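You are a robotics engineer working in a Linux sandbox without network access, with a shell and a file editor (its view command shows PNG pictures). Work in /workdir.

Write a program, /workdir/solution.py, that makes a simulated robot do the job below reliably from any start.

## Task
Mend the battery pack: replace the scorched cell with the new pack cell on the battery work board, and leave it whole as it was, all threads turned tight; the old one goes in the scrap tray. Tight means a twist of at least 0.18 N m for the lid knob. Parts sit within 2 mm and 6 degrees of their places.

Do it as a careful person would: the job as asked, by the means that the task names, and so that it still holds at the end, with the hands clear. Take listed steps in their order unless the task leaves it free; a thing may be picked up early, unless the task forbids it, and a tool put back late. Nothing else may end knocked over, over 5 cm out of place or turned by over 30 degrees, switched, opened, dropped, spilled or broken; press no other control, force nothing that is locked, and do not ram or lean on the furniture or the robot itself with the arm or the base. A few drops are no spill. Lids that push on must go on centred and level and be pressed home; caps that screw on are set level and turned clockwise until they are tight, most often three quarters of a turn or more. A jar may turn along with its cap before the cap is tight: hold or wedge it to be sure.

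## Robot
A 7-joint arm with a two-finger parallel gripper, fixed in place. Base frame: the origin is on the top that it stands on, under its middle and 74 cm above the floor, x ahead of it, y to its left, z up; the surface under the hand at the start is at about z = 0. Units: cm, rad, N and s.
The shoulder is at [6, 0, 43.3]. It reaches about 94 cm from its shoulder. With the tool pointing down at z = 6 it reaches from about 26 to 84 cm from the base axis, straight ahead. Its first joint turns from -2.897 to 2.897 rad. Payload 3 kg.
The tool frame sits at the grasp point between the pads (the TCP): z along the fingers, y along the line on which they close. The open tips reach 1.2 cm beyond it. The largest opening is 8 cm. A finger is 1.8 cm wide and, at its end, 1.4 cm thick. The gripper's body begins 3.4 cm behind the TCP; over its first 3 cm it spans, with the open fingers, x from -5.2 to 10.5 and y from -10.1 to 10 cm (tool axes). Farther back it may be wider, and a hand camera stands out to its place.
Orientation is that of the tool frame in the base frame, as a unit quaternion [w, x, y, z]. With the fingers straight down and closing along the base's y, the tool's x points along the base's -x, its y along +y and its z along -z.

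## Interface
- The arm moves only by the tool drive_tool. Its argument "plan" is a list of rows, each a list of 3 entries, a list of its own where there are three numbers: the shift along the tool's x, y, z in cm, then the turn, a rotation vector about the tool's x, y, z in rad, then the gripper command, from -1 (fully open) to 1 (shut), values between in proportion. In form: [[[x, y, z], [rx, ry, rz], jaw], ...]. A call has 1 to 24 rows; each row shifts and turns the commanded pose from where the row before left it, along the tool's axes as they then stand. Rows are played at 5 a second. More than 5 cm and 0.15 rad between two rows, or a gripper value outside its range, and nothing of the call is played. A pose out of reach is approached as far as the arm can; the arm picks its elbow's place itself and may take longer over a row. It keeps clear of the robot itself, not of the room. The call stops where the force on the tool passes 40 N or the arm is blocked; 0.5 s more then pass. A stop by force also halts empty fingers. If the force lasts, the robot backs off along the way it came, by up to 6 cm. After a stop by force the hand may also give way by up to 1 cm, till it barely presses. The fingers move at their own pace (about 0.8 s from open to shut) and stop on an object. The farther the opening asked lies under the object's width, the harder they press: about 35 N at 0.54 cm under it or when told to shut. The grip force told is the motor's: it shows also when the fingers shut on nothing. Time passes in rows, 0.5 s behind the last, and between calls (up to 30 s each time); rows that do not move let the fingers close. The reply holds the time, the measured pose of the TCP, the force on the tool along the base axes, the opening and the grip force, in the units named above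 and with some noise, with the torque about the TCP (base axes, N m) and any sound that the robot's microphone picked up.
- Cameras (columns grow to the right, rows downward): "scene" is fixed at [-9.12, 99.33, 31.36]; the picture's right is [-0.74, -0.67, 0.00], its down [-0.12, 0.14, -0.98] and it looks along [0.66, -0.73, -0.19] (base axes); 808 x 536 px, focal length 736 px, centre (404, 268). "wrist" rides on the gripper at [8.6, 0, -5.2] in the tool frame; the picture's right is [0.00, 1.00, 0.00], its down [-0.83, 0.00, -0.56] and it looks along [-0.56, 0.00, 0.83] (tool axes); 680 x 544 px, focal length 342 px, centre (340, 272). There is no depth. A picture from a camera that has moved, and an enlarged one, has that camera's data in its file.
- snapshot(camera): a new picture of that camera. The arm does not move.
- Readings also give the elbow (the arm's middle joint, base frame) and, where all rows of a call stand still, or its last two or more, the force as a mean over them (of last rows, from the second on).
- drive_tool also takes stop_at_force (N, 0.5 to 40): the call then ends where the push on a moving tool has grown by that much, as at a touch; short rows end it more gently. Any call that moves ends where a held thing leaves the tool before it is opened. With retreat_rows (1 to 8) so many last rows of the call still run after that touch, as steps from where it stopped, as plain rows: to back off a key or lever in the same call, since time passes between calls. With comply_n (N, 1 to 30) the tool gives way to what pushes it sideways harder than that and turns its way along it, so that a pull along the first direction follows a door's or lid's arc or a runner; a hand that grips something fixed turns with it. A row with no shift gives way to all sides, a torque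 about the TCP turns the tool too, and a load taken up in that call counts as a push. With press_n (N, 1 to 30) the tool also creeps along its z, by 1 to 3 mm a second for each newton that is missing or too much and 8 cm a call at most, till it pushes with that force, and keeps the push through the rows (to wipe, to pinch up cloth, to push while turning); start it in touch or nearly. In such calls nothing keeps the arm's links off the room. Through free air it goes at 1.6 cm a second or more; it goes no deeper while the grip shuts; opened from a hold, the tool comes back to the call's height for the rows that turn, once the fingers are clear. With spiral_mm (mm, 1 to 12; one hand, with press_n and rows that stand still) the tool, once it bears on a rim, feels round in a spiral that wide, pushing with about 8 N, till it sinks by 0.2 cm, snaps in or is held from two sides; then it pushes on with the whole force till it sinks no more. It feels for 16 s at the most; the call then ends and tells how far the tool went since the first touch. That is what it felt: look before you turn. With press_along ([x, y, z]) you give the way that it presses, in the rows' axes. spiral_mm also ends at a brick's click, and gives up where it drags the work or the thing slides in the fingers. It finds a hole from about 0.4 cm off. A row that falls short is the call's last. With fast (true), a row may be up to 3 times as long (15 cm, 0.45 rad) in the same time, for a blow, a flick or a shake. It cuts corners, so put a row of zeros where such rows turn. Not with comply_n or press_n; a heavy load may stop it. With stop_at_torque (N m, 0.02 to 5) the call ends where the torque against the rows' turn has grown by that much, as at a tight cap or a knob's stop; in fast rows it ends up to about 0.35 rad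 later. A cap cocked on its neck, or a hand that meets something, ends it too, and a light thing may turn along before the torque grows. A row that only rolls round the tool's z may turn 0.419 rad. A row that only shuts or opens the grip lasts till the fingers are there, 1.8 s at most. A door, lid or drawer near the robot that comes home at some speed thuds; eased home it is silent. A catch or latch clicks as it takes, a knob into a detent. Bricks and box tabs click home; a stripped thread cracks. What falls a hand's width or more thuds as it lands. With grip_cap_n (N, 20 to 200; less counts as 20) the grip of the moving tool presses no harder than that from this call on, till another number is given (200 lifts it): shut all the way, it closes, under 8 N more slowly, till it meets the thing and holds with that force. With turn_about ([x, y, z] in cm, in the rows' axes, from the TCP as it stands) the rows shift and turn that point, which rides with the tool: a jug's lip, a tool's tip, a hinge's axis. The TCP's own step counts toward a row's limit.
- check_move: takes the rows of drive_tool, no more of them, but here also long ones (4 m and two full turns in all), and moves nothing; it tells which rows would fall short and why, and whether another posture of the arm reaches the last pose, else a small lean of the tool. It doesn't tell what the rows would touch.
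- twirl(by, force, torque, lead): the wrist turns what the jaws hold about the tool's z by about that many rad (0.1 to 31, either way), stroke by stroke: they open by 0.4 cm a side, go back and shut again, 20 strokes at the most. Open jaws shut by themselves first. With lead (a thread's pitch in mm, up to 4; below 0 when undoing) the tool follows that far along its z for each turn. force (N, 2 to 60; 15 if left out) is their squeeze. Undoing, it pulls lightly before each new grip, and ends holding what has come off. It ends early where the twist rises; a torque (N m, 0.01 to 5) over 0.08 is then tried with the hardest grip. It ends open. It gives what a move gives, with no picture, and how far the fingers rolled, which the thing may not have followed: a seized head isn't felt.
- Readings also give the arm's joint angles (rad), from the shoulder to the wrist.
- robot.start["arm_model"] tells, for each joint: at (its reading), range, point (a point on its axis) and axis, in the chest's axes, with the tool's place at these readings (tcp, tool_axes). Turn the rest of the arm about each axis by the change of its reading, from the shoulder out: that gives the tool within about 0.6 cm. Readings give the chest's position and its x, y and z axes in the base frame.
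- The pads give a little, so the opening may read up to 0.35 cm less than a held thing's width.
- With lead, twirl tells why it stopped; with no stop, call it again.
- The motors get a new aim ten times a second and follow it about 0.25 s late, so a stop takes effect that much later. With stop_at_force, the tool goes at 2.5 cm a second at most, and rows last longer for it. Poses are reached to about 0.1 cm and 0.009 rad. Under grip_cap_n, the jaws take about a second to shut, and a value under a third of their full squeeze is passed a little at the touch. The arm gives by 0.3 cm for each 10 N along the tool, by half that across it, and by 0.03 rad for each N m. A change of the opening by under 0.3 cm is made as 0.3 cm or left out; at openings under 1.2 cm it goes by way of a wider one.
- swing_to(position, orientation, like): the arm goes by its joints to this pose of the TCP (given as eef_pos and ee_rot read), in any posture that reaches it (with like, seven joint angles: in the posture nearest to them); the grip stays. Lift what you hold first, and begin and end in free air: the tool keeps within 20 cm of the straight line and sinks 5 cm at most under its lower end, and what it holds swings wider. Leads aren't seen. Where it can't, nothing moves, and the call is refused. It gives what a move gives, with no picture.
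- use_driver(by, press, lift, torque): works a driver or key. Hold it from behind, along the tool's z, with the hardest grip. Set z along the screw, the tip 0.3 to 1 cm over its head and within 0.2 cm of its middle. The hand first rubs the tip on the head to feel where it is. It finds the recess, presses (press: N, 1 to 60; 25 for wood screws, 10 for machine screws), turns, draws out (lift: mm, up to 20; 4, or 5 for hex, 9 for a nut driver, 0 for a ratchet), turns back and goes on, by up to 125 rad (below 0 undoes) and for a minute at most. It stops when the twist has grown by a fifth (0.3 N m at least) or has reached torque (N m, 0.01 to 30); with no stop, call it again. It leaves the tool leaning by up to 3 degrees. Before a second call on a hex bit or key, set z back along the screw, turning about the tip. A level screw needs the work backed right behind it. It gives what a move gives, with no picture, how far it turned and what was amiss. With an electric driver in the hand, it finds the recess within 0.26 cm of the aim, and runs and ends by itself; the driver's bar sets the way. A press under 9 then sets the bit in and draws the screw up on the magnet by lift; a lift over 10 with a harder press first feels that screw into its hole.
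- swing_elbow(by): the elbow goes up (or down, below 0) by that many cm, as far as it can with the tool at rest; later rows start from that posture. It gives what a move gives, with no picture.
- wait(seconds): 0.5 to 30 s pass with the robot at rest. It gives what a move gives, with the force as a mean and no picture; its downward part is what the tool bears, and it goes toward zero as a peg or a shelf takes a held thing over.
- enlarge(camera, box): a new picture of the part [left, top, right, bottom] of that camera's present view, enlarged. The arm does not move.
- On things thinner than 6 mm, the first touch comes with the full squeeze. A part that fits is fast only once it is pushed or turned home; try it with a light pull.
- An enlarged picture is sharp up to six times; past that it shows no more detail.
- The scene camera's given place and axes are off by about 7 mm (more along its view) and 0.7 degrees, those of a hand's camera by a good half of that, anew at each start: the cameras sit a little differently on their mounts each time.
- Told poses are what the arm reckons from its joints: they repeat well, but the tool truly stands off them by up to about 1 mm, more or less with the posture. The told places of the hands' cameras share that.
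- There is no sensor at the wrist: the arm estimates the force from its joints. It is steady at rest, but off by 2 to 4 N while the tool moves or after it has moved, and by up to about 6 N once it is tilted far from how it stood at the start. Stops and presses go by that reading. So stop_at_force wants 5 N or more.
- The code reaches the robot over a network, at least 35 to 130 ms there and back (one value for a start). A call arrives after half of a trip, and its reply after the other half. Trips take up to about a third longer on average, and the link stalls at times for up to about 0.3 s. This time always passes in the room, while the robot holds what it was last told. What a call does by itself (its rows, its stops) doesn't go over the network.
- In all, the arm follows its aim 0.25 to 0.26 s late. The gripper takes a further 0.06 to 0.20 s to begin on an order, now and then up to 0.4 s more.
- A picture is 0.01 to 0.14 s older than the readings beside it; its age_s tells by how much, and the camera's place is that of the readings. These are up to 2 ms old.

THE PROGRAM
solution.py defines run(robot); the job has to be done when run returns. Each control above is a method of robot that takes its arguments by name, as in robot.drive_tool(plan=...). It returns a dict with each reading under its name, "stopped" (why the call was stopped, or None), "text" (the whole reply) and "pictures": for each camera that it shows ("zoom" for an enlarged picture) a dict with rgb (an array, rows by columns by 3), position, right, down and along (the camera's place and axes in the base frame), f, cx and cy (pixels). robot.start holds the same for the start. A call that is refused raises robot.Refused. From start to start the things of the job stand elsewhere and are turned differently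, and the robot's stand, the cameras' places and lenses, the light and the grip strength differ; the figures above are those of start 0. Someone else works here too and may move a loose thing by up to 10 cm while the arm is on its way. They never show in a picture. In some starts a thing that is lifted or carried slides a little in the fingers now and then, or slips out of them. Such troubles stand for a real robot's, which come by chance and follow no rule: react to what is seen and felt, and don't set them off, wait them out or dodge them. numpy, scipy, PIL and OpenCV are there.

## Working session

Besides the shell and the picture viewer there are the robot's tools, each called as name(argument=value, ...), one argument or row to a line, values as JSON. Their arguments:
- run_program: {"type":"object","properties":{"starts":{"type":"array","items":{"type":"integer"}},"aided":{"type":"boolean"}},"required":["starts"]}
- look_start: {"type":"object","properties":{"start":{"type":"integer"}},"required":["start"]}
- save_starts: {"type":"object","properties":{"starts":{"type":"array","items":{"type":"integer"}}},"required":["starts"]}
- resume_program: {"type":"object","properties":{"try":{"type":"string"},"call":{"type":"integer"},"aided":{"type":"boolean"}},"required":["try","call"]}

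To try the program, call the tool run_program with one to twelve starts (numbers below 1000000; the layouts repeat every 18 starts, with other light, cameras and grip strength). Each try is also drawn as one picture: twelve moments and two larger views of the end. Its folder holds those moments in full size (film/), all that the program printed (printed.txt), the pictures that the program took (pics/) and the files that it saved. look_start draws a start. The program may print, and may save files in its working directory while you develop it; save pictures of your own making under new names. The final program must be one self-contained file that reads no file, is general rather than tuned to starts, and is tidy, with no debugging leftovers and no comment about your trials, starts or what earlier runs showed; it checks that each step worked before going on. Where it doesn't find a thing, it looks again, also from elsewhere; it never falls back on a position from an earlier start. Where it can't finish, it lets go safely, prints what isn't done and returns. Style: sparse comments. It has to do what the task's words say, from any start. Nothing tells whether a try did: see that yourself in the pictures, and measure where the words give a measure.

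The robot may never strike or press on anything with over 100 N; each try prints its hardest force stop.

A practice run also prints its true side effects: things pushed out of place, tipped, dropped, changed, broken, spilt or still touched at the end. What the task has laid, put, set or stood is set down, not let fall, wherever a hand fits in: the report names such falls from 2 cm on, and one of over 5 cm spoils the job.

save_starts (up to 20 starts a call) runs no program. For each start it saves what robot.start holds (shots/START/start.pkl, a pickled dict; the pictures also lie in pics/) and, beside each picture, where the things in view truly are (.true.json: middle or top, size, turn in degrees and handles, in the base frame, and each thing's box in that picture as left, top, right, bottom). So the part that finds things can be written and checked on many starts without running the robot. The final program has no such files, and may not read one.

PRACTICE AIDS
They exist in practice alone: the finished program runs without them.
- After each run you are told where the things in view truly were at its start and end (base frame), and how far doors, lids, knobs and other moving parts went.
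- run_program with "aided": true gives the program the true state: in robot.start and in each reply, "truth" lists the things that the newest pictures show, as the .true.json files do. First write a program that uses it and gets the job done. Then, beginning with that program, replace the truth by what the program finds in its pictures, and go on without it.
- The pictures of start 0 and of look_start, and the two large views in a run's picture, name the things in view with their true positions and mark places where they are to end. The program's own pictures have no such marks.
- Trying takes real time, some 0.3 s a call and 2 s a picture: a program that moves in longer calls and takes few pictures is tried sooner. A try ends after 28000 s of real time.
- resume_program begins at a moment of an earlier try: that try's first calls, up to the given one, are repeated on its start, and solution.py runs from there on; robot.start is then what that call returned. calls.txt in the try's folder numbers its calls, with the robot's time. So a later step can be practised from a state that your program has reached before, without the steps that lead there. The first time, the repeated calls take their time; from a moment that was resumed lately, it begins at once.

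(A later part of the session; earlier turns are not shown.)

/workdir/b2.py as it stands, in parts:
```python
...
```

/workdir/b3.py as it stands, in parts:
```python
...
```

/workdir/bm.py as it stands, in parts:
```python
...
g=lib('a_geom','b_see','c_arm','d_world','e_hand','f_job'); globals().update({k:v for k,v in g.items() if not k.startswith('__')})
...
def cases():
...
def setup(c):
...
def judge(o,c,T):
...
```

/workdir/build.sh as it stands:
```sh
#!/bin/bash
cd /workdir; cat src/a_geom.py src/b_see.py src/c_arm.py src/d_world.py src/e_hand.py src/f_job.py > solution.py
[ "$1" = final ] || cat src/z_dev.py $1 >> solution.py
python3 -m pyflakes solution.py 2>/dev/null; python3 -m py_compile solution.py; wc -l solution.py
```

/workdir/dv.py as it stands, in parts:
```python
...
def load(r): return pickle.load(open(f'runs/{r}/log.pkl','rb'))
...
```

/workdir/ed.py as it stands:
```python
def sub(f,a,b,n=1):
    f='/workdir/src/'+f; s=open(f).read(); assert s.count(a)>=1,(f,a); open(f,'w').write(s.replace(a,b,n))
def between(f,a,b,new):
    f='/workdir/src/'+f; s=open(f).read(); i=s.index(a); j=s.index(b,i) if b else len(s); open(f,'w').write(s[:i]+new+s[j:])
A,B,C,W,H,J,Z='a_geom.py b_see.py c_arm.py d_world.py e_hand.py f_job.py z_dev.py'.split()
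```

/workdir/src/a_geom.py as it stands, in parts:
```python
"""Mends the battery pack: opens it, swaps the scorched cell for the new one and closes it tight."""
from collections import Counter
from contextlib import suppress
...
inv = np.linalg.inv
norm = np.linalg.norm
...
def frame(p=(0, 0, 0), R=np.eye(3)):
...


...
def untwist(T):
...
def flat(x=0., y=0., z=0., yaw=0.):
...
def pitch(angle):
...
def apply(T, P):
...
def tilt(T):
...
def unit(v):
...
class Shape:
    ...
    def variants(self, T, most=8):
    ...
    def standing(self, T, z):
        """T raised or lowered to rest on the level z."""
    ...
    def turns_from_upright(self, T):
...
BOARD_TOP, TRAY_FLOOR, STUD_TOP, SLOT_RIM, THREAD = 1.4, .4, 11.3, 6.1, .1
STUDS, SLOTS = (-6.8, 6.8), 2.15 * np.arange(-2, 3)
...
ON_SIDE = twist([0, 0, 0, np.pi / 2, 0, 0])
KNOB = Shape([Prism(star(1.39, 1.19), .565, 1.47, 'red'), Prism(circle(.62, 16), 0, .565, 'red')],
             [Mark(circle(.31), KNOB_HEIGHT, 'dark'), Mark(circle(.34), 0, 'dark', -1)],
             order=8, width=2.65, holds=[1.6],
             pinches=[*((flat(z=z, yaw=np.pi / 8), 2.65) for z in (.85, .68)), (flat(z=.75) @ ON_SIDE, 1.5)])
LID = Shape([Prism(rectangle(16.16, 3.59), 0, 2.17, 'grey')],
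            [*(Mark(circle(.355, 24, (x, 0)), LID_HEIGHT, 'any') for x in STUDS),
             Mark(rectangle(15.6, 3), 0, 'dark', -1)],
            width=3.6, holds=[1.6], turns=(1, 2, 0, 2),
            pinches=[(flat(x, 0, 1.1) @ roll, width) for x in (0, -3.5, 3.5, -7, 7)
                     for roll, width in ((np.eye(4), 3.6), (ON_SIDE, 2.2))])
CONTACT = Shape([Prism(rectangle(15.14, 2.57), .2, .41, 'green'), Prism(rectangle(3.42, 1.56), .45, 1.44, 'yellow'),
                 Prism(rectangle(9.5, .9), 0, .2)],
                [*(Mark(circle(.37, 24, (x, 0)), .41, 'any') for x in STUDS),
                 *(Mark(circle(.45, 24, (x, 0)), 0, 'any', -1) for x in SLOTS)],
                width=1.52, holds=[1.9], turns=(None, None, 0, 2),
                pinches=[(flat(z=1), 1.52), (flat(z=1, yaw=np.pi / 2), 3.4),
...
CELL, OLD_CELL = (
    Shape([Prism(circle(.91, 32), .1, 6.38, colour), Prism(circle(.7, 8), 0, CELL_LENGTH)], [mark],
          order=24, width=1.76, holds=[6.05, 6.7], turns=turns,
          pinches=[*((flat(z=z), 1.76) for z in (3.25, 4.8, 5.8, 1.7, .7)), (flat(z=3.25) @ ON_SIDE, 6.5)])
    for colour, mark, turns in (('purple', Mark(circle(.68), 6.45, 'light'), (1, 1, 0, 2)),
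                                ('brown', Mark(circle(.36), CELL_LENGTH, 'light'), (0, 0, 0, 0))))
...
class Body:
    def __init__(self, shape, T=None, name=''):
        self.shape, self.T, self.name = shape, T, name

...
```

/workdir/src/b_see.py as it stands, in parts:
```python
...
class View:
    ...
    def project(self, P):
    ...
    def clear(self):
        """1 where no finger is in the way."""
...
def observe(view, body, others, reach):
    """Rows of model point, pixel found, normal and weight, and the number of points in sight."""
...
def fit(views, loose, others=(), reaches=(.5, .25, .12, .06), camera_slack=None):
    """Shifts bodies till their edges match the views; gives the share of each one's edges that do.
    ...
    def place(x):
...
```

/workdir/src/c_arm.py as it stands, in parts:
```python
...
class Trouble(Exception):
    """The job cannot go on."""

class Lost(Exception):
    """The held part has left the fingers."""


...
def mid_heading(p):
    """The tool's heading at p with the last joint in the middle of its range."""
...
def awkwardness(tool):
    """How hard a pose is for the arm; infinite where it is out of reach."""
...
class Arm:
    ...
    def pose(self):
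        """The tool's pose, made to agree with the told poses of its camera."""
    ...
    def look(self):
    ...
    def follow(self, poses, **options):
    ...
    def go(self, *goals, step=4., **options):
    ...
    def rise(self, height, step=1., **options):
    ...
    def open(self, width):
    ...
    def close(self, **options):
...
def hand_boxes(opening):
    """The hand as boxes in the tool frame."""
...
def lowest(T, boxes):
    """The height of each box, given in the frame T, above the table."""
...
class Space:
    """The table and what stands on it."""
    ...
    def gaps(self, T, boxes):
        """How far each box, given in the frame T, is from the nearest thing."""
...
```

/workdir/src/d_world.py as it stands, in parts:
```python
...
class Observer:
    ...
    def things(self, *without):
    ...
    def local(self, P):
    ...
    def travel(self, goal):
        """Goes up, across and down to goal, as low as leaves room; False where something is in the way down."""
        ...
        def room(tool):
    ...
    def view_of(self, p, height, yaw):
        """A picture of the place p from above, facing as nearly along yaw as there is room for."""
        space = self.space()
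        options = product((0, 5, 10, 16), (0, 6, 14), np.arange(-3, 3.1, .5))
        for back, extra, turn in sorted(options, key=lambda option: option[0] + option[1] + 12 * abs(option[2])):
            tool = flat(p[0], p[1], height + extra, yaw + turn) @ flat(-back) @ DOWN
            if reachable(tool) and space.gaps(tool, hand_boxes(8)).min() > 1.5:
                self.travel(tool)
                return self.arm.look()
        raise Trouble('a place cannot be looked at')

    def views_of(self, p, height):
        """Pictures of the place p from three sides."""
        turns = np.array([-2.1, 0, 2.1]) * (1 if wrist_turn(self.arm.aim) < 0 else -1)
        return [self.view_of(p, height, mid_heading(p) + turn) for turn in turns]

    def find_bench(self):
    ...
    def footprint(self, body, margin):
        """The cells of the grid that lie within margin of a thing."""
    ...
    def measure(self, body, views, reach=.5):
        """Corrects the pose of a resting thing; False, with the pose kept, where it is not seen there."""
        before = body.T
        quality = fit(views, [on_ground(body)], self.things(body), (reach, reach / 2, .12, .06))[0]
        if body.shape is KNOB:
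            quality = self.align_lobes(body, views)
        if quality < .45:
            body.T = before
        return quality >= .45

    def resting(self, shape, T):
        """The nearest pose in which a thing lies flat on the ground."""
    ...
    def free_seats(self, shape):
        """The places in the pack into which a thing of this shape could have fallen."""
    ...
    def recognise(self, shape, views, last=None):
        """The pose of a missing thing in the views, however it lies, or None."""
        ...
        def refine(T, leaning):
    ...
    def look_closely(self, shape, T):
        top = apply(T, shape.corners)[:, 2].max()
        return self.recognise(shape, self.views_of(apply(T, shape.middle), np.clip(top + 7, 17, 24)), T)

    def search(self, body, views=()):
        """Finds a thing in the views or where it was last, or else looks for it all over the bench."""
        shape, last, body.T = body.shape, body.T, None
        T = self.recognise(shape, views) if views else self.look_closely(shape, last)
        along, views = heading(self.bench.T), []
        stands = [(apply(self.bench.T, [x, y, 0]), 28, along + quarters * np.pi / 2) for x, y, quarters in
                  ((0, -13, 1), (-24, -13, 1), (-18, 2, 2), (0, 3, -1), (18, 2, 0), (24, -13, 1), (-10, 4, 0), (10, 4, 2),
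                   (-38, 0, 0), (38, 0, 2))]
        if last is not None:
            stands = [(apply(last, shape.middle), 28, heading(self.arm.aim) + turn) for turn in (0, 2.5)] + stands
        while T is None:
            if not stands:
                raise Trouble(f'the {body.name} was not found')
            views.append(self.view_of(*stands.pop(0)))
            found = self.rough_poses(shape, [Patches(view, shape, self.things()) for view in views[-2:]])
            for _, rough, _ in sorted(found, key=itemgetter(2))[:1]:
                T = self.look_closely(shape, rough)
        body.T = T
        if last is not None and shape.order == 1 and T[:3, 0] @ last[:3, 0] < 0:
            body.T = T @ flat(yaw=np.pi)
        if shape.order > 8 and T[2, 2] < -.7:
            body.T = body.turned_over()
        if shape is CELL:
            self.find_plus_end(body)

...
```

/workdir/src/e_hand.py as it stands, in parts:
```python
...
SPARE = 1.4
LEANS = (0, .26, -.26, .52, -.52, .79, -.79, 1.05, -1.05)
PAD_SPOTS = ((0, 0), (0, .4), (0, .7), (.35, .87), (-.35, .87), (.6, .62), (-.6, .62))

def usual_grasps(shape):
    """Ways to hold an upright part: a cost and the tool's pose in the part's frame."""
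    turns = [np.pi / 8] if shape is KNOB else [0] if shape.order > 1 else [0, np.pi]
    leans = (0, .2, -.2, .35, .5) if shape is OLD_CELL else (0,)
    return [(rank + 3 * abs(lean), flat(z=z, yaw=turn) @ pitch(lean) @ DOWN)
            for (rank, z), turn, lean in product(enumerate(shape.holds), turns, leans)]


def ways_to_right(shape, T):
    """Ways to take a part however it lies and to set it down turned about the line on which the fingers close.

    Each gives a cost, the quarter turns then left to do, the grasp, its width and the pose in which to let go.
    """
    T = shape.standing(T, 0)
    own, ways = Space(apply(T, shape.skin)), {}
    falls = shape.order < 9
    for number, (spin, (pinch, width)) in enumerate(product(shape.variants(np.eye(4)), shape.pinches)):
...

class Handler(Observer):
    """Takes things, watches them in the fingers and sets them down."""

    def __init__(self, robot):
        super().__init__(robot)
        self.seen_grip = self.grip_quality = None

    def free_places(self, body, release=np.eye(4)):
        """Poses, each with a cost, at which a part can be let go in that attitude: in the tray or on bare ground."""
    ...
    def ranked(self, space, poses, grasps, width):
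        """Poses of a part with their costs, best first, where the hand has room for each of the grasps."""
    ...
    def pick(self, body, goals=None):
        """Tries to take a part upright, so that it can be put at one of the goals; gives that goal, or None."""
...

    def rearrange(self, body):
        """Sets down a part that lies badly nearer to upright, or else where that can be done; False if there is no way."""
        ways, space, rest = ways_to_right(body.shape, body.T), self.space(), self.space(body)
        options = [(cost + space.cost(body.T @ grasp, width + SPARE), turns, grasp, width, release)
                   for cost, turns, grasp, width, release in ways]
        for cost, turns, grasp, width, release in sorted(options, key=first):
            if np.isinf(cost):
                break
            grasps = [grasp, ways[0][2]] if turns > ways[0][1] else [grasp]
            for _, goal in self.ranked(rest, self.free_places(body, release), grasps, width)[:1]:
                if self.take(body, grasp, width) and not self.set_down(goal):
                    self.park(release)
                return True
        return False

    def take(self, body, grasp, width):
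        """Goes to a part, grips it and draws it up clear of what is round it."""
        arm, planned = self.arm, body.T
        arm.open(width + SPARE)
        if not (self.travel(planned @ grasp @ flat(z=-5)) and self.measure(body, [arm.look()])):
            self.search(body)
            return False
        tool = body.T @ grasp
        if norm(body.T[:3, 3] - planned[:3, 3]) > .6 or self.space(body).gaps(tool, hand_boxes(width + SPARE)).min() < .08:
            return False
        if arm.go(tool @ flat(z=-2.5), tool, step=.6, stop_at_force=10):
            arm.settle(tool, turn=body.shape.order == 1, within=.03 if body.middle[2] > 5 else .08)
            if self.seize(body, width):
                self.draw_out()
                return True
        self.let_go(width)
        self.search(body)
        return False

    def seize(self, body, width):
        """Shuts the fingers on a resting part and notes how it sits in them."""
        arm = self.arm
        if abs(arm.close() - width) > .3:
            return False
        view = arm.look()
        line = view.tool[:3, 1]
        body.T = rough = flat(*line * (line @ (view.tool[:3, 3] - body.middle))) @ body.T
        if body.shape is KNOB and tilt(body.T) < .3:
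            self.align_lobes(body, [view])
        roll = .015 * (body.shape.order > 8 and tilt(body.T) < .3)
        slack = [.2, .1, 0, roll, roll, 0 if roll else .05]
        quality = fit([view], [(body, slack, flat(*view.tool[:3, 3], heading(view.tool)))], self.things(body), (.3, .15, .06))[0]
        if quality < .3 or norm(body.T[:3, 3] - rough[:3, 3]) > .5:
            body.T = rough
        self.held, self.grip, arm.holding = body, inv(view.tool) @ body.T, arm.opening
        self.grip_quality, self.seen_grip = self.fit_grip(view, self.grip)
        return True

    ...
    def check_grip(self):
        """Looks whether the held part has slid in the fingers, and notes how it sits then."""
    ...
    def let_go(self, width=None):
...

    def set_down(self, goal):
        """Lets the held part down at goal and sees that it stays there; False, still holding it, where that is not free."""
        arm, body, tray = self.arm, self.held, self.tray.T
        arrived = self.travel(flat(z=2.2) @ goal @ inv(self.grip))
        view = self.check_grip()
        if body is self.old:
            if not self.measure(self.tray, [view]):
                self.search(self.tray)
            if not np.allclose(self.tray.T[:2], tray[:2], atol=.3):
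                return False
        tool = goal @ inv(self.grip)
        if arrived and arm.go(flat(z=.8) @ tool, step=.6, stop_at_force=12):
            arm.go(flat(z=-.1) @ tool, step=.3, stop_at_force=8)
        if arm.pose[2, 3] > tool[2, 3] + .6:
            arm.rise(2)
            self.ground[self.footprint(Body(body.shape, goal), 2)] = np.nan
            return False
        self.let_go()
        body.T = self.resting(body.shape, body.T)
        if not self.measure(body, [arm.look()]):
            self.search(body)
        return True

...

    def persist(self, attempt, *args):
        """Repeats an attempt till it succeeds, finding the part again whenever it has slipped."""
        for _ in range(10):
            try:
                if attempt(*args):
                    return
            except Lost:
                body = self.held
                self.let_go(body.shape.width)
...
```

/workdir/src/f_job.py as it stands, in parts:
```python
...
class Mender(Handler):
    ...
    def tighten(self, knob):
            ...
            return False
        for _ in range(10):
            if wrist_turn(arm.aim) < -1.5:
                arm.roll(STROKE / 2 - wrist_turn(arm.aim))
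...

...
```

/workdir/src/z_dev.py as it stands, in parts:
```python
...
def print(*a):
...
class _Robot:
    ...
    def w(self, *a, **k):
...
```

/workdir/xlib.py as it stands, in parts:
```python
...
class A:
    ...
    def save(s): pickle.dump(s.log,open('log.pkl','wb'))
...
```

View /workdir/v/o.png

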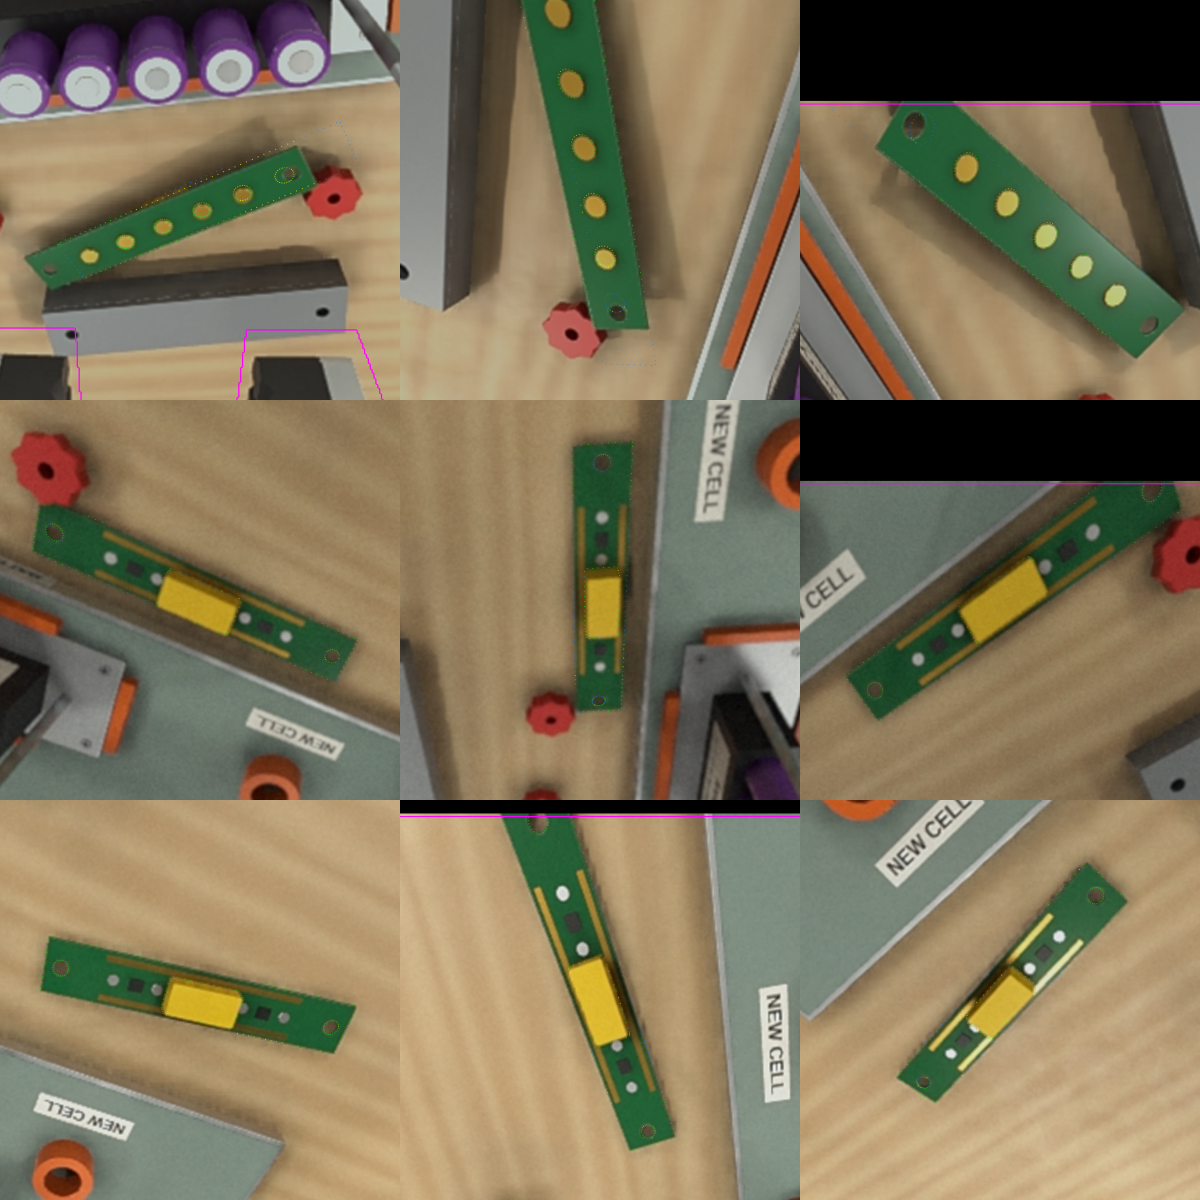

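```bash
cd /workdir && cat > b4.py <<'EOF'
from bm import *
C=cases()
for i in map(int,sys.argv[1:]):
    c=C[i]; o,views=setup(c); sh=g[c['shape']]; b=Body(sh,c['found'])
    for free in (0,1):
      if free: fit(views,[(b,[1,1,1,.1,.1,.1])],o.things()); print('  free',untwist(inv(c['found'])@b.T))
      for v in views:
        rows,n=observe(v,b,o.things(),.06); m=((v.project(apply(b.T,rows[:,:3]))-rows[:,3:5])*rows[:,5:7]).sum(1)
        s=''
        for nm,k in (('board',(rows[:,2]<.42)&((np.abs(rows[:,1])>1.2)|(np.abs(rows[:,0])>7.5))),('block',rows[:,2]>.44),('marks',(rows[:,2]<.42)&(np.abs(rows[:,1])<1)&(np.abs(rows[:,0])<7.4))):
            s+=f' {nm} n{k.sum()} w{(rows[k,7]>.3).mean():.2f} m{(np.abs(m[k])<1.2).mean():.2f} {np.median(m[k]):.2f}'
        print(i,s)
EOF
python3 b4.py 172 221 284 2>&1 | grep -v Warn
```

```text
172  board n100 w0.45 m0.50 1.41 block n44 w0.77 m0.77 -0.10 marks n48 w0.85 m0.92 -0.24
172  board n115 w0.44 m0.43 2.09 block n44 w0.98 m0.95 -0.02 marks n48 w0.42 m0.85 -0.35
172  board n107 w0.42 m0.60 0.62 block n44 w0.75 m0.77 -0.47 marks n40 w0.93 m0.97 -0.62
  free [ 0.008  0.001 -0.037 -0.018  0.002  0.001]
172  board n100 w0.45 m0.51 0.75 block n44 w0.80 m0.77 -0.07 marks n48 w0.83 m0.92 -0.28
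172  board n115 w0.44 m0.42 2.10 block n44 w0.95 m0.95 -0.17 marks n48 w0.38 m0.83 -0.40
172  board n107 w0.42 m0.58 0.46 block n44 w0.75 m0.66 -0.94 marks n39 w0.92 m0.92 -0.61
221  board n122 w0.66 m0.70 0.46 block n44 w0.93 m1.00 -0.12 marks n48 w1.00 m0.98 -0.15
221  board n108 w0.42 m0.55 0.69 block n44 w0.95 m0.73 -0.35 marks n39 w1.00 m0.95 -0.22
221  board n122 w0.43 m0.44 1.90 block n44 w0.93 m0.82 -0.27 marks n48 w0.73 m0.92 -0.10
  free [-0.003 -0.002 -0.026 -0.007 -0.001  0.   ]
221  board n122 w0.72 m0.70 0.53 block n44 w0.93 m1.00 -0.12 marks n48 w1.00 m1.00 -0.13
221  board n108 w0.44 m0.56 0.69 block n44 w0.95 m0.66 -0.36 marks n39 w1.00 m0.95 -0.15
221  board n122 w0.43 m0.45 1.85 block n44 w0.98 m0.80 -0.33 marks n48 w0.71 m0.92 -0.11
284  board n122 w1.00 m1.00 -0.00 block n44 w0.84 m0.98 0.06 marks n48 w0.90 m0.98 -0.10
284  board n122 w0.93 m1.00 0.11 block n44 w0.93 m0.93 -0.22 marks n48 w0.98 m0.98 0.00
284  board n109 w0.53 m0.58 0.34 block n44 w0.93 m0.82 0.32 marks n48 w0.85 m0.98 0.10
  free [-0.001  0.001 -0.014  0.004  0.001 -0.   ]
284  board n122 w1.00 m1.00 -0.02 block n44 w0.86 m0.98 0.05 marks n48 w0.92 m0.98 -0.11
284  board n122 w0.93 m1.00 0.07 block n44 w0.93 m0.95 -0.24 marks n48 w0.98 m0.98 0.02
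284  board n109 w0.52 m0.58 0.24 block n44 w0.95 m0.82 0.29 marks n48 w0.83 m0.98 0.10
```

```bash
cd /workdir && cat > b5.py <<'EOF'
from bm import *
C=cases(); ims=[]
for i,k in ((172,1),(221,2)):
    c=C[i]; o,views=setup(c); sh=g[c['shape']]; b=Body(sh,c['found']); v=views[k]
    s=8; im=overlay_(g,v,[b],o.things(),s=s); u,w=(v.project(apply(b.T,[5.5,0,.3]))*s).astype(int); h=300
    ims.append(cv2.copyMakeBorder(im,h,h,h,h,cv2.BORDER_CONSTANT)[w:w+2*h,u:u+2*h])
Image.fromarray(np.hstack(ims)).save('v/o.png')
EOF
python3 b5.py
```

```text
(no output)
```

View /workdir/v/o.png

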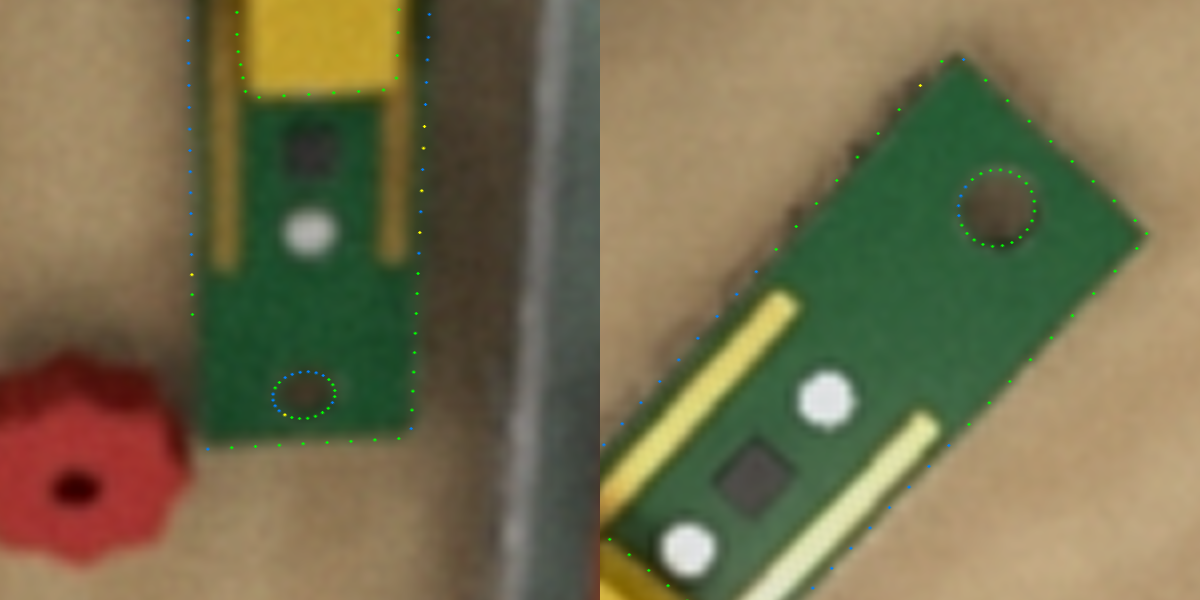

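```bash
cd /workdir && python3 - <<'EOF'
from ed import *
between(W,"        if last is not None:\n            refine(last, True)","    def look_closely",'''        if last is not None:
            refine(last, True)
            for seat, phase in product(self.free_seats(shape), phases):
                if norm((seat - last)[:2, 3]) < 8:
                    trial = Body(shape, seat @ phase)
                    quality = fit(views, [(trial, [.3, .3, .3, .03, .03, .1])], others)[0]
                    trials.append(((quality > .6) * quality ** 2, trial.T))
        if trials and shape is CONTACT:
            best = max(trials, key=first)[1]
            for shift in SLOTS:
                refine(best @ flat(shift), True)
        score, T = max(trials, key=first, default=(0, None))
        self.trials = trials
        return T if score > (.12 if shape is CONTACT else .2) else None

''')
EOF
cat > b6.py <<'EOF'
from bm import *
import collections
Q=collections.defaultdict(list); f0=g['fit']; last=[]
def f(*a,**k): q=f0(*a,**k); last.append(q[0]); return q
g['fit']=f
for i,c in enumerate(cases()):
    if c['kind']!='meas' or c['shape']=='TRAY': continue
    o,views=setup(c); sh=g[c['shape']]; b=next(b for b in (o.lid,o.contact,o.new,o.old,*o.knobs) if b.name==c['name']); b.T=c['last']
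    v,ts=judge(o,c,b.T); last.clear(); ok=o.measure(b,views); q=max(last[-4:]); v2,ts=judge(o,c,b.T)
    Q[c['shape'],'upright' if tilt(b.T)<.3 else 'other',v2].append(round(q,2))
for k in sorted(Q): print(k,len(Q[k]),[float(x) for x in sorted(Q[k])][:14] if k[2]=='ok  ' else [float(x) for x in sorted(Q[k])])
EOF
export OMP_NUM_THREADS=1 OPENBLAS_NUM_THREADS=1; python3 b3.py 142 178 172 & python3 b6.py; wait
```

```text
142 CONTACT ok   [ -1.  -11.6   0.9] 176 0.66/0.39 32 8s 
178 CELL ok   [-26.5   0.3   4.7] 0 0.39/0.12 13 2s 
172 CONTACT ok   [-11.2  -7.3   0.7] 0 0.28/0.04 34 8s 
('CELL', 'other', 'BAD ') 3 [0.17, 0.19, 0.74]
('CELL', 'upright', 'BAD ') 3 [0.3, 0.33, 0.61]
('CELL', 'upright', 'ok  ') 29 [0.44, 0.47, 0.57, 0.66, 0.7, 0.83, 0.85, 0.88, 0.89, 0.89, 0.91, 0.92, 0.93, 0.94]
('CONTACT', 'other', 'BAD ') 16 [0.56, 0.62, 0.63, 0.63, 0.63, 0.63, 0.64, 0.65, 0.69, 0.71, 0.72, 0.72, 0.74, 0.76, 0.76, 0.78]
('CONTACT', 'other', 'FALSE') 2 [0.65, 0.72]
('CONTACT', 'upright', 'FALSE') 1 [0.05]
('CONTACT', 'upright', 'ok  ') 30 [0.65, 0.67, 0.69, 0.69, 0.69, 0.71, 0.72, 0.72, 0.73, 0.76, 0.77, 0.79, 0.79, 0.8]
('KNOB', 'other', 'BAD ') 4 [0.03, 0.78, 0.78, 0.8]
('KNOB', 'other', 'FALSE') 1 [0.25]
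('KNOB', 'other', 'ok  ') 14 [0.69, 0.75, 0.78, 0.79, 0.79, 0.8, 0.81, 0.82, 0.82, 0.84, 0.85, 0.86, 0.86, 0.89]
('KNOB', 'upright', 'BAD ') 3 [0.0, 0.06, 0.6]
('KNOB', 'upright', 'FALSE') 1 [0.57]
('KNOB', 'upright', 'ok  ') 64 [0.78, 0.86, 0.86, 0.88, 0.88, 0.89, 0.89, 0.9, 0.9, 0.9, 0.9, 0.91, 0.91, 0.92]
('LID', 'other', 'BAD ') 4 [0.4, 0.41, 0.54, 0.54]
('LID', 'upright', 'BAD ') 1 [0.0]
('LID', 'upright', 'ok  ') 28 [0.62, 0.81, 0.82, 0.84, 0.84, 0.85, 0.85, 0.86, 0.86, 0.87, 0.87, 0.88, 0.88, 0.88]
('OLD_CELL', 'other', 'BAD ') 3 [0.0, 0.21, 0.28]
('OLD_CELL', 'upright', 'ok  ') 18 [0.49, 0.62, 0.69, 0.69, 0.7, 0.7, 0.72, 0.73, 0.77, 0.87, 0.9, 0.92, 0.92, 0.92]
```

```bash
cd /workdir && cat >> b6.py <<'EOF'
EOF
sed -i "s/^    Q\[c\['shape'\]/    if v2=='ok  ' and q<.63: print(i,c['run'],c['n'],c['shape'],round(q,2),desc(o,sh,b.T),o.local(views[0].tool[:3,3]).round(1),c['held'])\n&/" b6.py; export OMP_NUM_THREADS=1; python3 b6.py | grep -v "^("
```

```text
176 015_start11 218 OLD_CELL 0.49 [16.8  0.8  5.1] 0 [17.   1.4 12. ] None
179 015_start11 245 CELL 0.44 [-26.5   0.3   4.6] 0 [-26.5   0.3  15. ] None
208 015_start12 122 LID 0.62 [ 0.  -0.   9.6] 0 [-0.  0. 15.] None
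251 015_start13 209 OLD_CELL 0.62 [16.6  0.5  5.1] 0 [16.6  0.7 12.3] None
254 015_start13 241 CELL 0.57 [-24.6   3.3   4.7] 0 [-24.6   3.3  14.9] None
348 015_start17 309 CELL 0.47 [2.1 0.1 5.5] 1 [ 2.2 -0.  15.7] None
```

```bash
cd /workdir && python3 b2.py 176 179 208 251 254 348 >/dev/null
```

```text
(no output)
```

View /workdir/v/o.png

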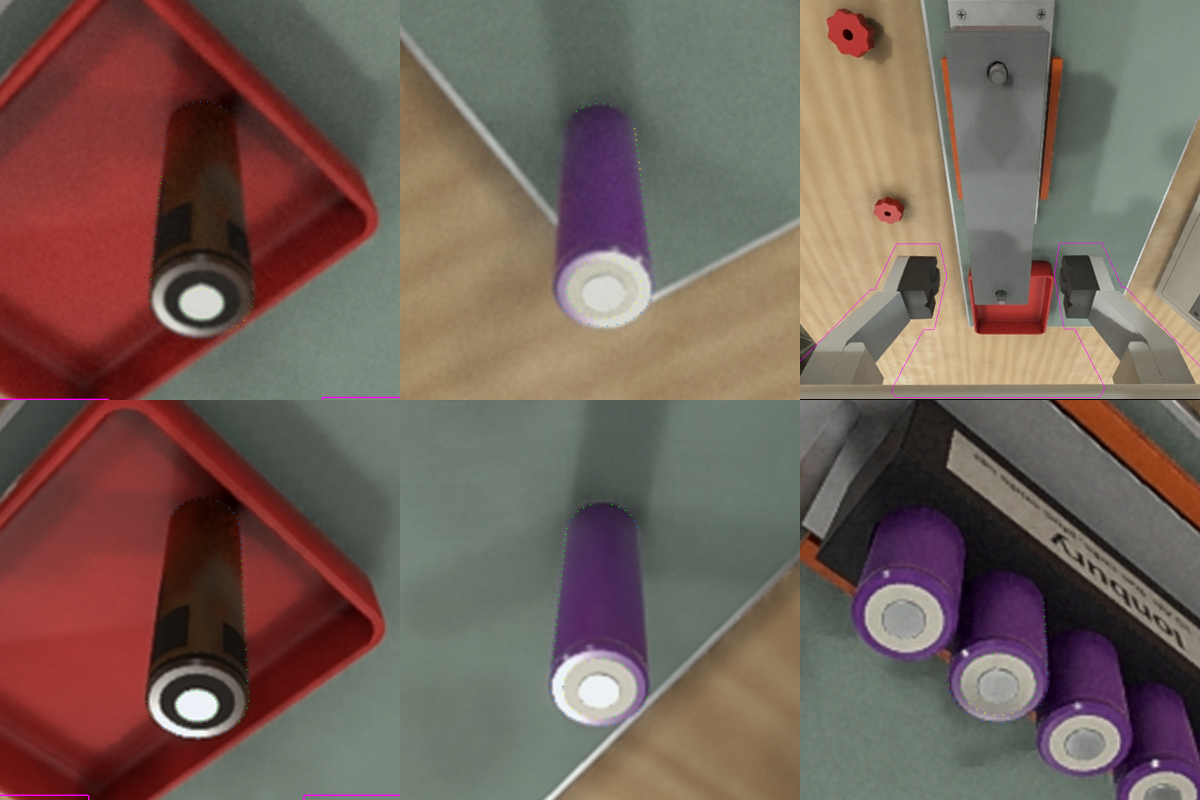

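```bash
cd /workdir && python3 - <<'EOF'
from ed import *
sub(A,"self.shape, self.T, self.name = shape, T, name","self.shape, self.T, self.name, self.confirmed = shape, T, name, False")
sub(W,'''        if quality < .45:
            body.T = before
        return quality >= .45
''','''        seen = quality > (.2 if body.confirmed else .42)
        if not seen:
            body.T = before
        return seen
''')
sub(W,'''        body.T = T
        if last is not None and shape.order == 1''','''        body.T = T
        body.confirmed = last is not None and norm(body.middle - apply(last, shape.middle)) < .3
        if last is not None and shape.order == 1''')
sub(W,'''                raise Trouble(f'the {body.name} was not found')
            views.append(self.view_of(*stands.pop(0)))
''','''                raise Missing(f'the {body.name} was not found')
            with suppress(OutOfReach):
                views.append(self.view_of(*stands.pop(0)))
''')
sub(W,"raise Trouble('a place cannot be looked at')","raise OutOfReach('a place cannot be looked at')")
sub(W,'''        return [self.view_of(p, height, mid_heading(p) + turn) for turn in turns]
''','''        views = []
        for turn in turns:
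            with suppress(OutOfReach):
                views.append(self.view_of(p, height, mid_heading(p) + turn))
        return views
''')
sub(W,'''        return self.recognise(shape, self.views_of(apply(T, shape.middle), np.clip(top + 7, 17, 24)), T)
''','''        views = self.views_of(apply(T, shape.middle), np.clip(top + 7, 17, 24))
        return self.recognise(shape, views, T) if views else None
''')
sub(C,'''class Lost(Exception):''','''class OutOfReach(Trouble):
    """The hand cannot get to a place."""


class Missing(Trouble):
    """A thing is nowhere to be seen."""


class Lost(Exception):''')
sub(A,"pinches=[*((flat(z=z, yaw=np.pi / 8), 2.65) for z in (.85, .68))","pinches=[*((flat(z=z), 2.65) for z in (.85, .68))")
sub(A,"from collections import Counter","from collections import Counter, namedtuple")
between(H,"def ways_to_right","class Handler",'''def ways_to_flip(shape):
    """Ways to turn a long part off its back: held near one end, it is stood on the other and drawn down flat."""
    slab = shape.prisms[0]
    half, width, z = slab.high[0], 2 * slab.high[1], .7 * slab.z0 + .3 * slab.z1
    for end, (aside, back) in product((flat(), flat(yaw=np.pi)), PAD_SPOTS[1:]):
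        path, hover = [], max(1.5 - z - back, 0)
        for s in np.linspace(0, 1, 37):
            # The lower end is dragged along a little, so that it cannot jam against the table.
            part = flat(2 * min(3 * s - 1, 0) - half, 0, s * hover) @ pitch(1.3 * (s - 1)) @ flat(half)
            grasp = flat(half - 3, 0, z) @ pitch(-.79 - 2.35 * s) @ flat(yaw=np.pi) @ flat(aside, 0, -back)
            path.append((end @ grasp, end @ part @ grasp))
        yield Way(abs(aside) + back + 2, 0, path[0][0], width, np.eye(4), [tool for _, tool in path])


def ways_to_right(shape, T):
    """Ways to take a part however it lies and to set it down turned about the line on which the fingers close."""
    T = shape.standing(T, 0)
    own, ways = Space(apply(T, shape.skin)), {}
    falls = shape.order < 9
    for number, (spin, (pinch, width)) in enumerate(product(shape.variants(shape.spin(T)), shape.pinches)):
        pinch, boxes = spin @ pinch, hand_boxes(width + .5)
        line, point = (T @ pinch)[:3, 1], (T @ pinch)[:3, 3]
        if abs(line[2]) > (.72 if shape.order == 1 else .4):
            continue
        rests = [pitch(quarter * np.pi / 2) @ inv(pinch) for quarter in range(4)]
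        releases = [(shape.turns_from_upright(rest), abs(short), shape.standing(pitch(short) @ rest, 0))
                    for rest in rests if shape.turns_from_upright(rest) is not None
                    for short in ((0, .26, -.26) if falls else (0,))]
        down = unit(line * line[2] - [0, 0, 1])
        for side, lean, (aside, back) in product((1, -1) if shape.order == 1 else (1,), LEANS, PAD_SPOTS):
            tool = frame(point, np.c_[np.cross(side * line, down), side * line, down]) @ pitch(lean) @ flat(aside, 0, -back)
            if own.gaps(tool, boxes).min() < .19:
                continue
            grasp = inv(T) @ tool
            cost = abs(aside) + back + abs(lean) + 4 * abs(line[2]) + .1 * norm(pinch[:3, 3] - shape.middle)
            for turns, short, release in releases:
                hover = max(.25 - lowest(release @ grasp, boxes).min(), 0)
                if hover <= 1.6 * falls and (release @ grasp)[2, 2] < -.45:
                    total = cost + 8 * turns + 3 * hover + 4 * short + (np.pi - tilt(release @ grasp)) ** 2
                    way, key = Way(total, turns, grasp, width, flat(z=hover) @ release, []), (number, side, lean, turns)
                    ways[key] = min(ways.get(key, way), way, key=first)
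    flips = [way for way in ways_to_flip(shape) if own.gaps(T @ way.grasp, hand_boxes(way.width + .5)).min() > .19
             ] if shape.order == 1 and T[2, 2] < -.9 else []
    return sorted([*ways.values(), *flips], key=first)


''')
sub(H,'''

def usual_grasps''','''
# turns: quarter turns then left to do. release: the part's pose at the end. path: the tool's poses while it is laid flat.
Way = namedtuple('Way', 'cost turns grasp width release path')


def usual_grasps''')
between(H,"    def rearrange","    def take",'''    def rearrange(self, body):
        """Sets down a part that lies badly nearer to upright, or else where that can be done; False if there is no way."""
        ways, space, rest = ways_to_right(body.shape, body.T), self.space(), self.space(body)
        options = [(way.cost + space.cost(body.T @ way.grasp, way.width + SPARE), way) for way in ways]
        for _, way in sorted((option for option in options if np.isfinite(option[0])), key=first):
            later = [ways[0].grasp] * (way.turns > ways[0].turns)
            if self.ranked(rest, self.free_places(body, way.release), (way.path[::9] or [way.grasp]) + later, way.width):
                if self.take(body, way.grasp, way.width):
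                    self.park(way.release, way.path, later)
                return True
        return False

''')
between(H,"    def set_down","    def persist",'''    def set_down(self, goal, path):
        """Lets the held part down at goal and sees that it stays there; False, still holding it, where that is not free."""
        arm, body, tray = self.arm, self.held, self.tray.T

        def tool():
            return goal @ (path[0] if path else inv(self.grip))

        arrived = self.travel(flat(z=2.2) @ tool())
        view = self.check_grip()
        if body is self.old:
            if not self.measure(self.tray, [view]):
                self.search(self.tray)
            if not np.allclose(self.tray.T[:2], tray[:2], atol=.3):
                return False
        if arrived and arm.go(flat(z=.8) @ tool(), step=.6, stop_at_force=12):
            arm.go(flat(z=.1 if path else -.1) @ tool(), step=.3, stop_at_force=8)
        if arm.pose[2, 3] > tool()[2, 3] + .6:
            arm.rise(2)
            self.ground[self.footprint(Body(body.shape, goal), 2)] = np.nan
            return False
        if path:
            arm.follow([goal @ pose for pose in path[1:]], stop_at_force=20)
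            self.grip = inv(goal @ path[-1]) @ goal
        self.let_go()
        body.T = self.resting(body.shape, body.T)
        if not self.measure(body, [arm.look()]):
            self.search(body)
        return True

    def park(self, release=np.eye(4), path=(), later=()):
        """Sets the held part down at a free place, if it can be done at one where the later grasps have room."""
        body, arm = self.held, self.arm
        for _ in range(4):
            space, places, grasps = self.space(), self.free_places(body, release), path[::9] or [inv(self.grip)]
            goals = self.ranked(space, places, [*grasps, *later], arm.opening) or self.ranked(space, places, grasps, arm.opening)
            if goals and self.set_down(goals[0][1], path):
                return
        raise Trouble(f'there is no free place for the {body.name}')

    def search(self, body, views=()):
        """Searches, and at last also under the loose lid, which is hollow."""
        try:
            super().search(body, views)
        except Missing:
            if self.held or body in (self.lid, self.tray) or self.lid.T[2, 3] > SLOT_RIM:
                raise
            body.T = self.lid.T
            self.persist(self.shift, self.lid)
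            super().search(body)

    def shift(self, body):
        if self.pick(body) is None:
            return False
        self.park()
        return True

''')
sub(H,"for _ in range(10):\n            try:","for _ in range(14):\n            try:")
sub(H,"        self.held, self.grip, arm.holding = body,","        body.confirmed = False\n        self.held, self.grip, arm.holding = body,")
EOF
grep -n "CONTACT\|contact" runs/015_start2/log.txt | head -20; python3 - <<'EOF'
import pickle
rec=pickle.load(open('/workdir/runs/015_start2/rec.pkl','rb'))
last=None
for i,(n,k,x) in enumerate(rec):
    t={t['name']:(t['centre'],t['tilt']) for t in x.get('truth') or () if t['name'] in('contact board','pack lid')}
    if t and t!=last: print(i,t); last=t
EOF
```

```text
234:>> remove contact board
235:>> pick contact board
236:>> take contact board
241:<< measure contact board False [ 0.01 -0.    8.7  -0.02  0.  ] cpu 0.0
242:>> search contact board
299:Stopped: a place cannot be looked at. Not done: take off the contact board; tell which cell is scorched; put the scorched cell in the tray; put the new cell in; put back the contact board; put back the lid; screw on the first lid knob; screw on the second lid knob; tighten the second lid knob; tighten the first lid knob
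0 {'pack lid': ([67.7, 12.9, 9.6], 0)}
46 {'pack lid': ([67.8, 12.9, 9.6], 1)}
47 {'pack lid': ([67.8, 12.9, 9.6], 0)}
50 {'pack lid': ([67.8, 12.9, 9.7], 1)}
95 {'pack lid': ([67.8, 12.8, 9.6], 0)}
96 {'pack lid': ([67.8, 12.9, 9.6], 0)}
103 {'pack lid': ([67.8, 12.8, 9.6], 0)}
106 {'pack lid': ([67.8, 12.9, 9.6], 0)}
107 {'pack lid': ([67.8, 12.8, 9.6], 0)}
108 {'pack lid': ([67.8, 12.9, 9.6], 0)}
110 {'pack lid': ([67.7, 12.9, 9.6], 0)}
111 {'pack lid': ([67.7, 12.8, 9.6], 0)}
145 {'pack lid': ([67.7, 12.8, 13.1], 0)}
146 {'pack lid': ([67.5, -14.0, 13.2], 0)}
147 {'pack lid': ([67.6, -14.0, 11.5], 0)}
148 {'pack lid': ([67.6, -14.1, 3.2], 0)}
149 {'contact board': ([67.6, -14.1, 3.1], 0), 'pack lid': ([67.6, -14.1, 3.2], 0)}
150 {'contact board': ([67.6, -14.1, 1.6], 0), 'pack lid': ([67.6, -14.1, 1.8], 0)}
151 {'contact board': ([67.6, -14.1, 1.0], 0), 'pack lid': ([67.6, -14.1, 1.1], 0)}
152 {'contact board': ([67.6, -14.1, 0.8], 0), 'pack lid': ([67.6, -14.1, 1.1], 0)}
157 {'pack lid': ([67.6, -14.1, 1.1], 0)}
```

```bash
cd /workdir && python3 - <<'EOF'
from ed import *
between(H,"        except Missing:","    def shift",'''        except Missing:
            covered = self.lid.T
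            if self.held or body.shape not in (CONTACT, KNOB) or covered[2, 3] > SLOT_RIM:
                raise
            self.ground[self.footprint(self.lid, 3)] = np.nan
            self.persist(self.shift, self.lid)
            body.T = covered
            super().search(body)

''')
EOF
cat > x5.py <<'EOF'

_old_steps = Mender.steps
def _steps(job):
    def truth(): print('TRUTH', [(t['name'], job.local(t['centre']).round(1), t.get('tilt')) for t in job.robot.truth or () if t['name'] in ('pack lid', 'contact board')])
    def invert(b):
        slab = b.shape.prisms[0]; real = b.T
        b.T = b.T @ flat(z=slab.z0 + slab.z1) @ ON_SIDE @ ON_SIDE
        job.measure = lambda body, *a, **k: True if body is b and job.held is None and b.T[2, 2] < 0 else Mender.measure(job, body, *a, **k)
        job.fit_grip = lambda view, grip, freedom=1.: (1., grip)
        ok = job.rearrange(b); del job.measure, job.fit_grip
        print('PRETEND', ok); job.search(b); truth()
        return tilt(b.T) > 2.8
    def on_lid():
        if job.pick(job.contact) is None: return False
        goal = min(CONTACT.variants(job.lid.T @ flat(z=2.2)) + [job.lid.T @ flat(z=2.2, yaw=np.pi)], key=lambda T: awkwardness(T @ inv(job.grip)))
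        job.resting = lambda shape, T: T
        job.set_down(goal, ()); del job.resting; truth()
        return True
    s = _old_steps(job)
    return s[:4] + [('a', on_lid), ('b', invert, job.contact), ('c', job.shift, job.contact), ('d', invert, job.lid), ('e', job.shift, job.lid), ('f', lambda: truth() or True)]
Mender.steps = _steps
EOF
cat > t22.py <<'EOF'
from bm import *
for sh,T in ((LID,ON_SIDE@ON_SIDE),(CONTACT,pitch(.07)@ON_SIDE@ON_SIDE),(KNOB,ON_SIDE@ON_SIDE),(KNOB,ON_SIDE@flat(yaw=.3)),(CELL,ON_SIDE@flat(yaw=.3)),(KNOB,pitch(.63)@flat(yaw=.2)),(KNOB,pitch(2.27)@flat(yaw=.2)),(LID,ON_SIDE)):
    t=time.time(); w=ways_to_right(sh,T); print(len(w),[(round(x.cost,1),x.turns,len(x.path)) for x in w[:10]],round(time.time()-t,1))
    if w[0].path:
        P=w[0].path; print([ (p[:3,3].round(1).tolist(),round(180-np.degrees(tilt(p))),round(lowest(p,hand_boxes(3)).min(),2)) for p in P[::6]]); st=[untwist(inv(a)@b) for a,b in zip(P,P[1:])]; print(max(norm(s[:3]) for s in st),max(norm(s[3:]) for s in st))
EOF
python3 t22.py
```

```text
94 [(2.4, 0, 37), (2.4, 0, 37), (2.7, 0, 37), (2.7, 0, 37), (3.2, 0, 37), (3.2, 0, 37), (3.2, 0, 37), (3.2, 0, 37), (3.2, 0, 37), (3.2, 0, 37)] 0.5
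[([-6.8, 0.0, 13.1], 60, np.float64(5.88)), ([-3.2, 0.0, 12.3], 50, np.float64(7.14)), ([0.2, 0.0, 10.9], 40, np.float64(7.64)), ([2.2, 0.0, 9.1], 30, np.float64(7.55)), ([3.7, 0.0, 6.8], 20, np.float64(5.35)), ([4.7, 0.0, 4.2], 10, np.float64(2.89)), ([5.1, 0.0, 1.5], 0, np.float64(0.3))]
0.6294492430472984 0.029166666666667104
53 [(2.4, 0, 37), (2.7, 0, 37), (3.2, 0, 37), (3.2, 0, 37), (3.2, 0, 37), (3.2, 0, 37), (3.2, 0, 37), (np.float64(16.7), 2, 0), (np.float64(16.7), 2, 0), (np.float64(17.0), 2, 0)] 0.5
[([6.2, -0.0, 12.0], 60, np.float64(4.8)), ([2.8, -0.0, 11.2], 50, np.float64(6.12)), ([-0.3, 0.0, 10.0], 40, np.float64(6.74)), ([-2.1, 0.0, 8.3], 30, np.float64(6.82)), ([-3.5, 0.0, 6.3], 20, np.float64(4.83)), ([-4.3, 0.0, 4.0], 10, np.float64(2.61)), ([-4.6, 0.0, 1.5], 0, np.float64(0.3))]
0.5894385235643473 0.029166666666667104
64 [(np.float64(11.4), 1, 0), (np.float64(11.4), 1, 0), (np.float64(11.4), 1, 0), (np.float64(11.4), 1, 0), (np.float64(11.4), 1, 0), (np.float64(11.4), 1, 0), (np.float64(11.4), 1, 0), (np.float64(11.4), 1, 0), (np.float64(14.0), 1, 0), (np.float64(14.0), 1, 0)] 0.2
84 [(np.float64(3.3), 0, 0), (np.float64(3.3), 0, 0), (np.float64(3.4), 0, 0), (np.float64(3.6), 0, 0), (np.float64(5.6), 0, 0), (np.float64(6.1), 0, 0), (np.float64(8.4), 1, 0), (np.float64(8.4), 1, 0), (np.float64(8.4), 1, 0), (np.float64(8.4), 1, 0)] 0.2
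118 [(np.float64(2.8), 0, 0), (np.float64(2.8), 0, 0), (np.float64(2.9), 0, 0), (np.float64(3.0), 0, 0), (np.float64(3.1), 0, 0), (np.float64(8.7), 1, 0), (np.float64(8.7), 1, 0), (np.float64(8.7), 1, 0), (np.float64(8.7), 1, 0), (np.float64(8.7), 1, 0)] 0.3
36 [(np.float64(1.6), 0, 0), (np.float64(1.6), 0, 0), (np.float64(1.6), 0, 0), (np.float64(1.8), 0, 0), (np.float64(1.8), 0, 0), (np.float64(1.9), 0, 0), (np.float64(1.9), 0, 0), (np.float64(1.9), 0, 0), (np.float64(1.9), 0, 0), (np.float64(2.0), 0, 0)] 0.1
36 [(np.float64(8.9), 1, 0), (np.float64(8.9), 1, 0), (np.float64(8.9), 1, 0), (np.float64(8.9), 1, 0), (np.float64(9.0), 1, 0), (np.float64(9.0), 1, 0), (np.float64(9.0), 1, 0), (np.float64(9.0), 1, 0), (np.float64(9.2), 1, 0), (np.float64(9.2), 1, 0)] 0.1
84 [(np.float64(10.0), 1, 0), (np.float64(10.0), 1, 0), (np.float64(10.1), 1, 0), (np.float64(10.1), 1, 0), (np.float64(10.3), 1, 0), (np.float64(10.3), 1, 0), (np.float64(10.3), 1, 0), (np.float64(10.3), 1, 0), (np.float64(10.3), 1, 0), (np.float64(10.3), 1, 0)] 0.4
```

```bash
cd /workdir && python3 - <<'EOF'
from ed import *
sub(H,"self.grip = inv(goal @ path[-1]) @ goal","self.grip = inv(path[-1])")
EOF
./build.sh x5.py
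```

```text
1821 solution.py
```

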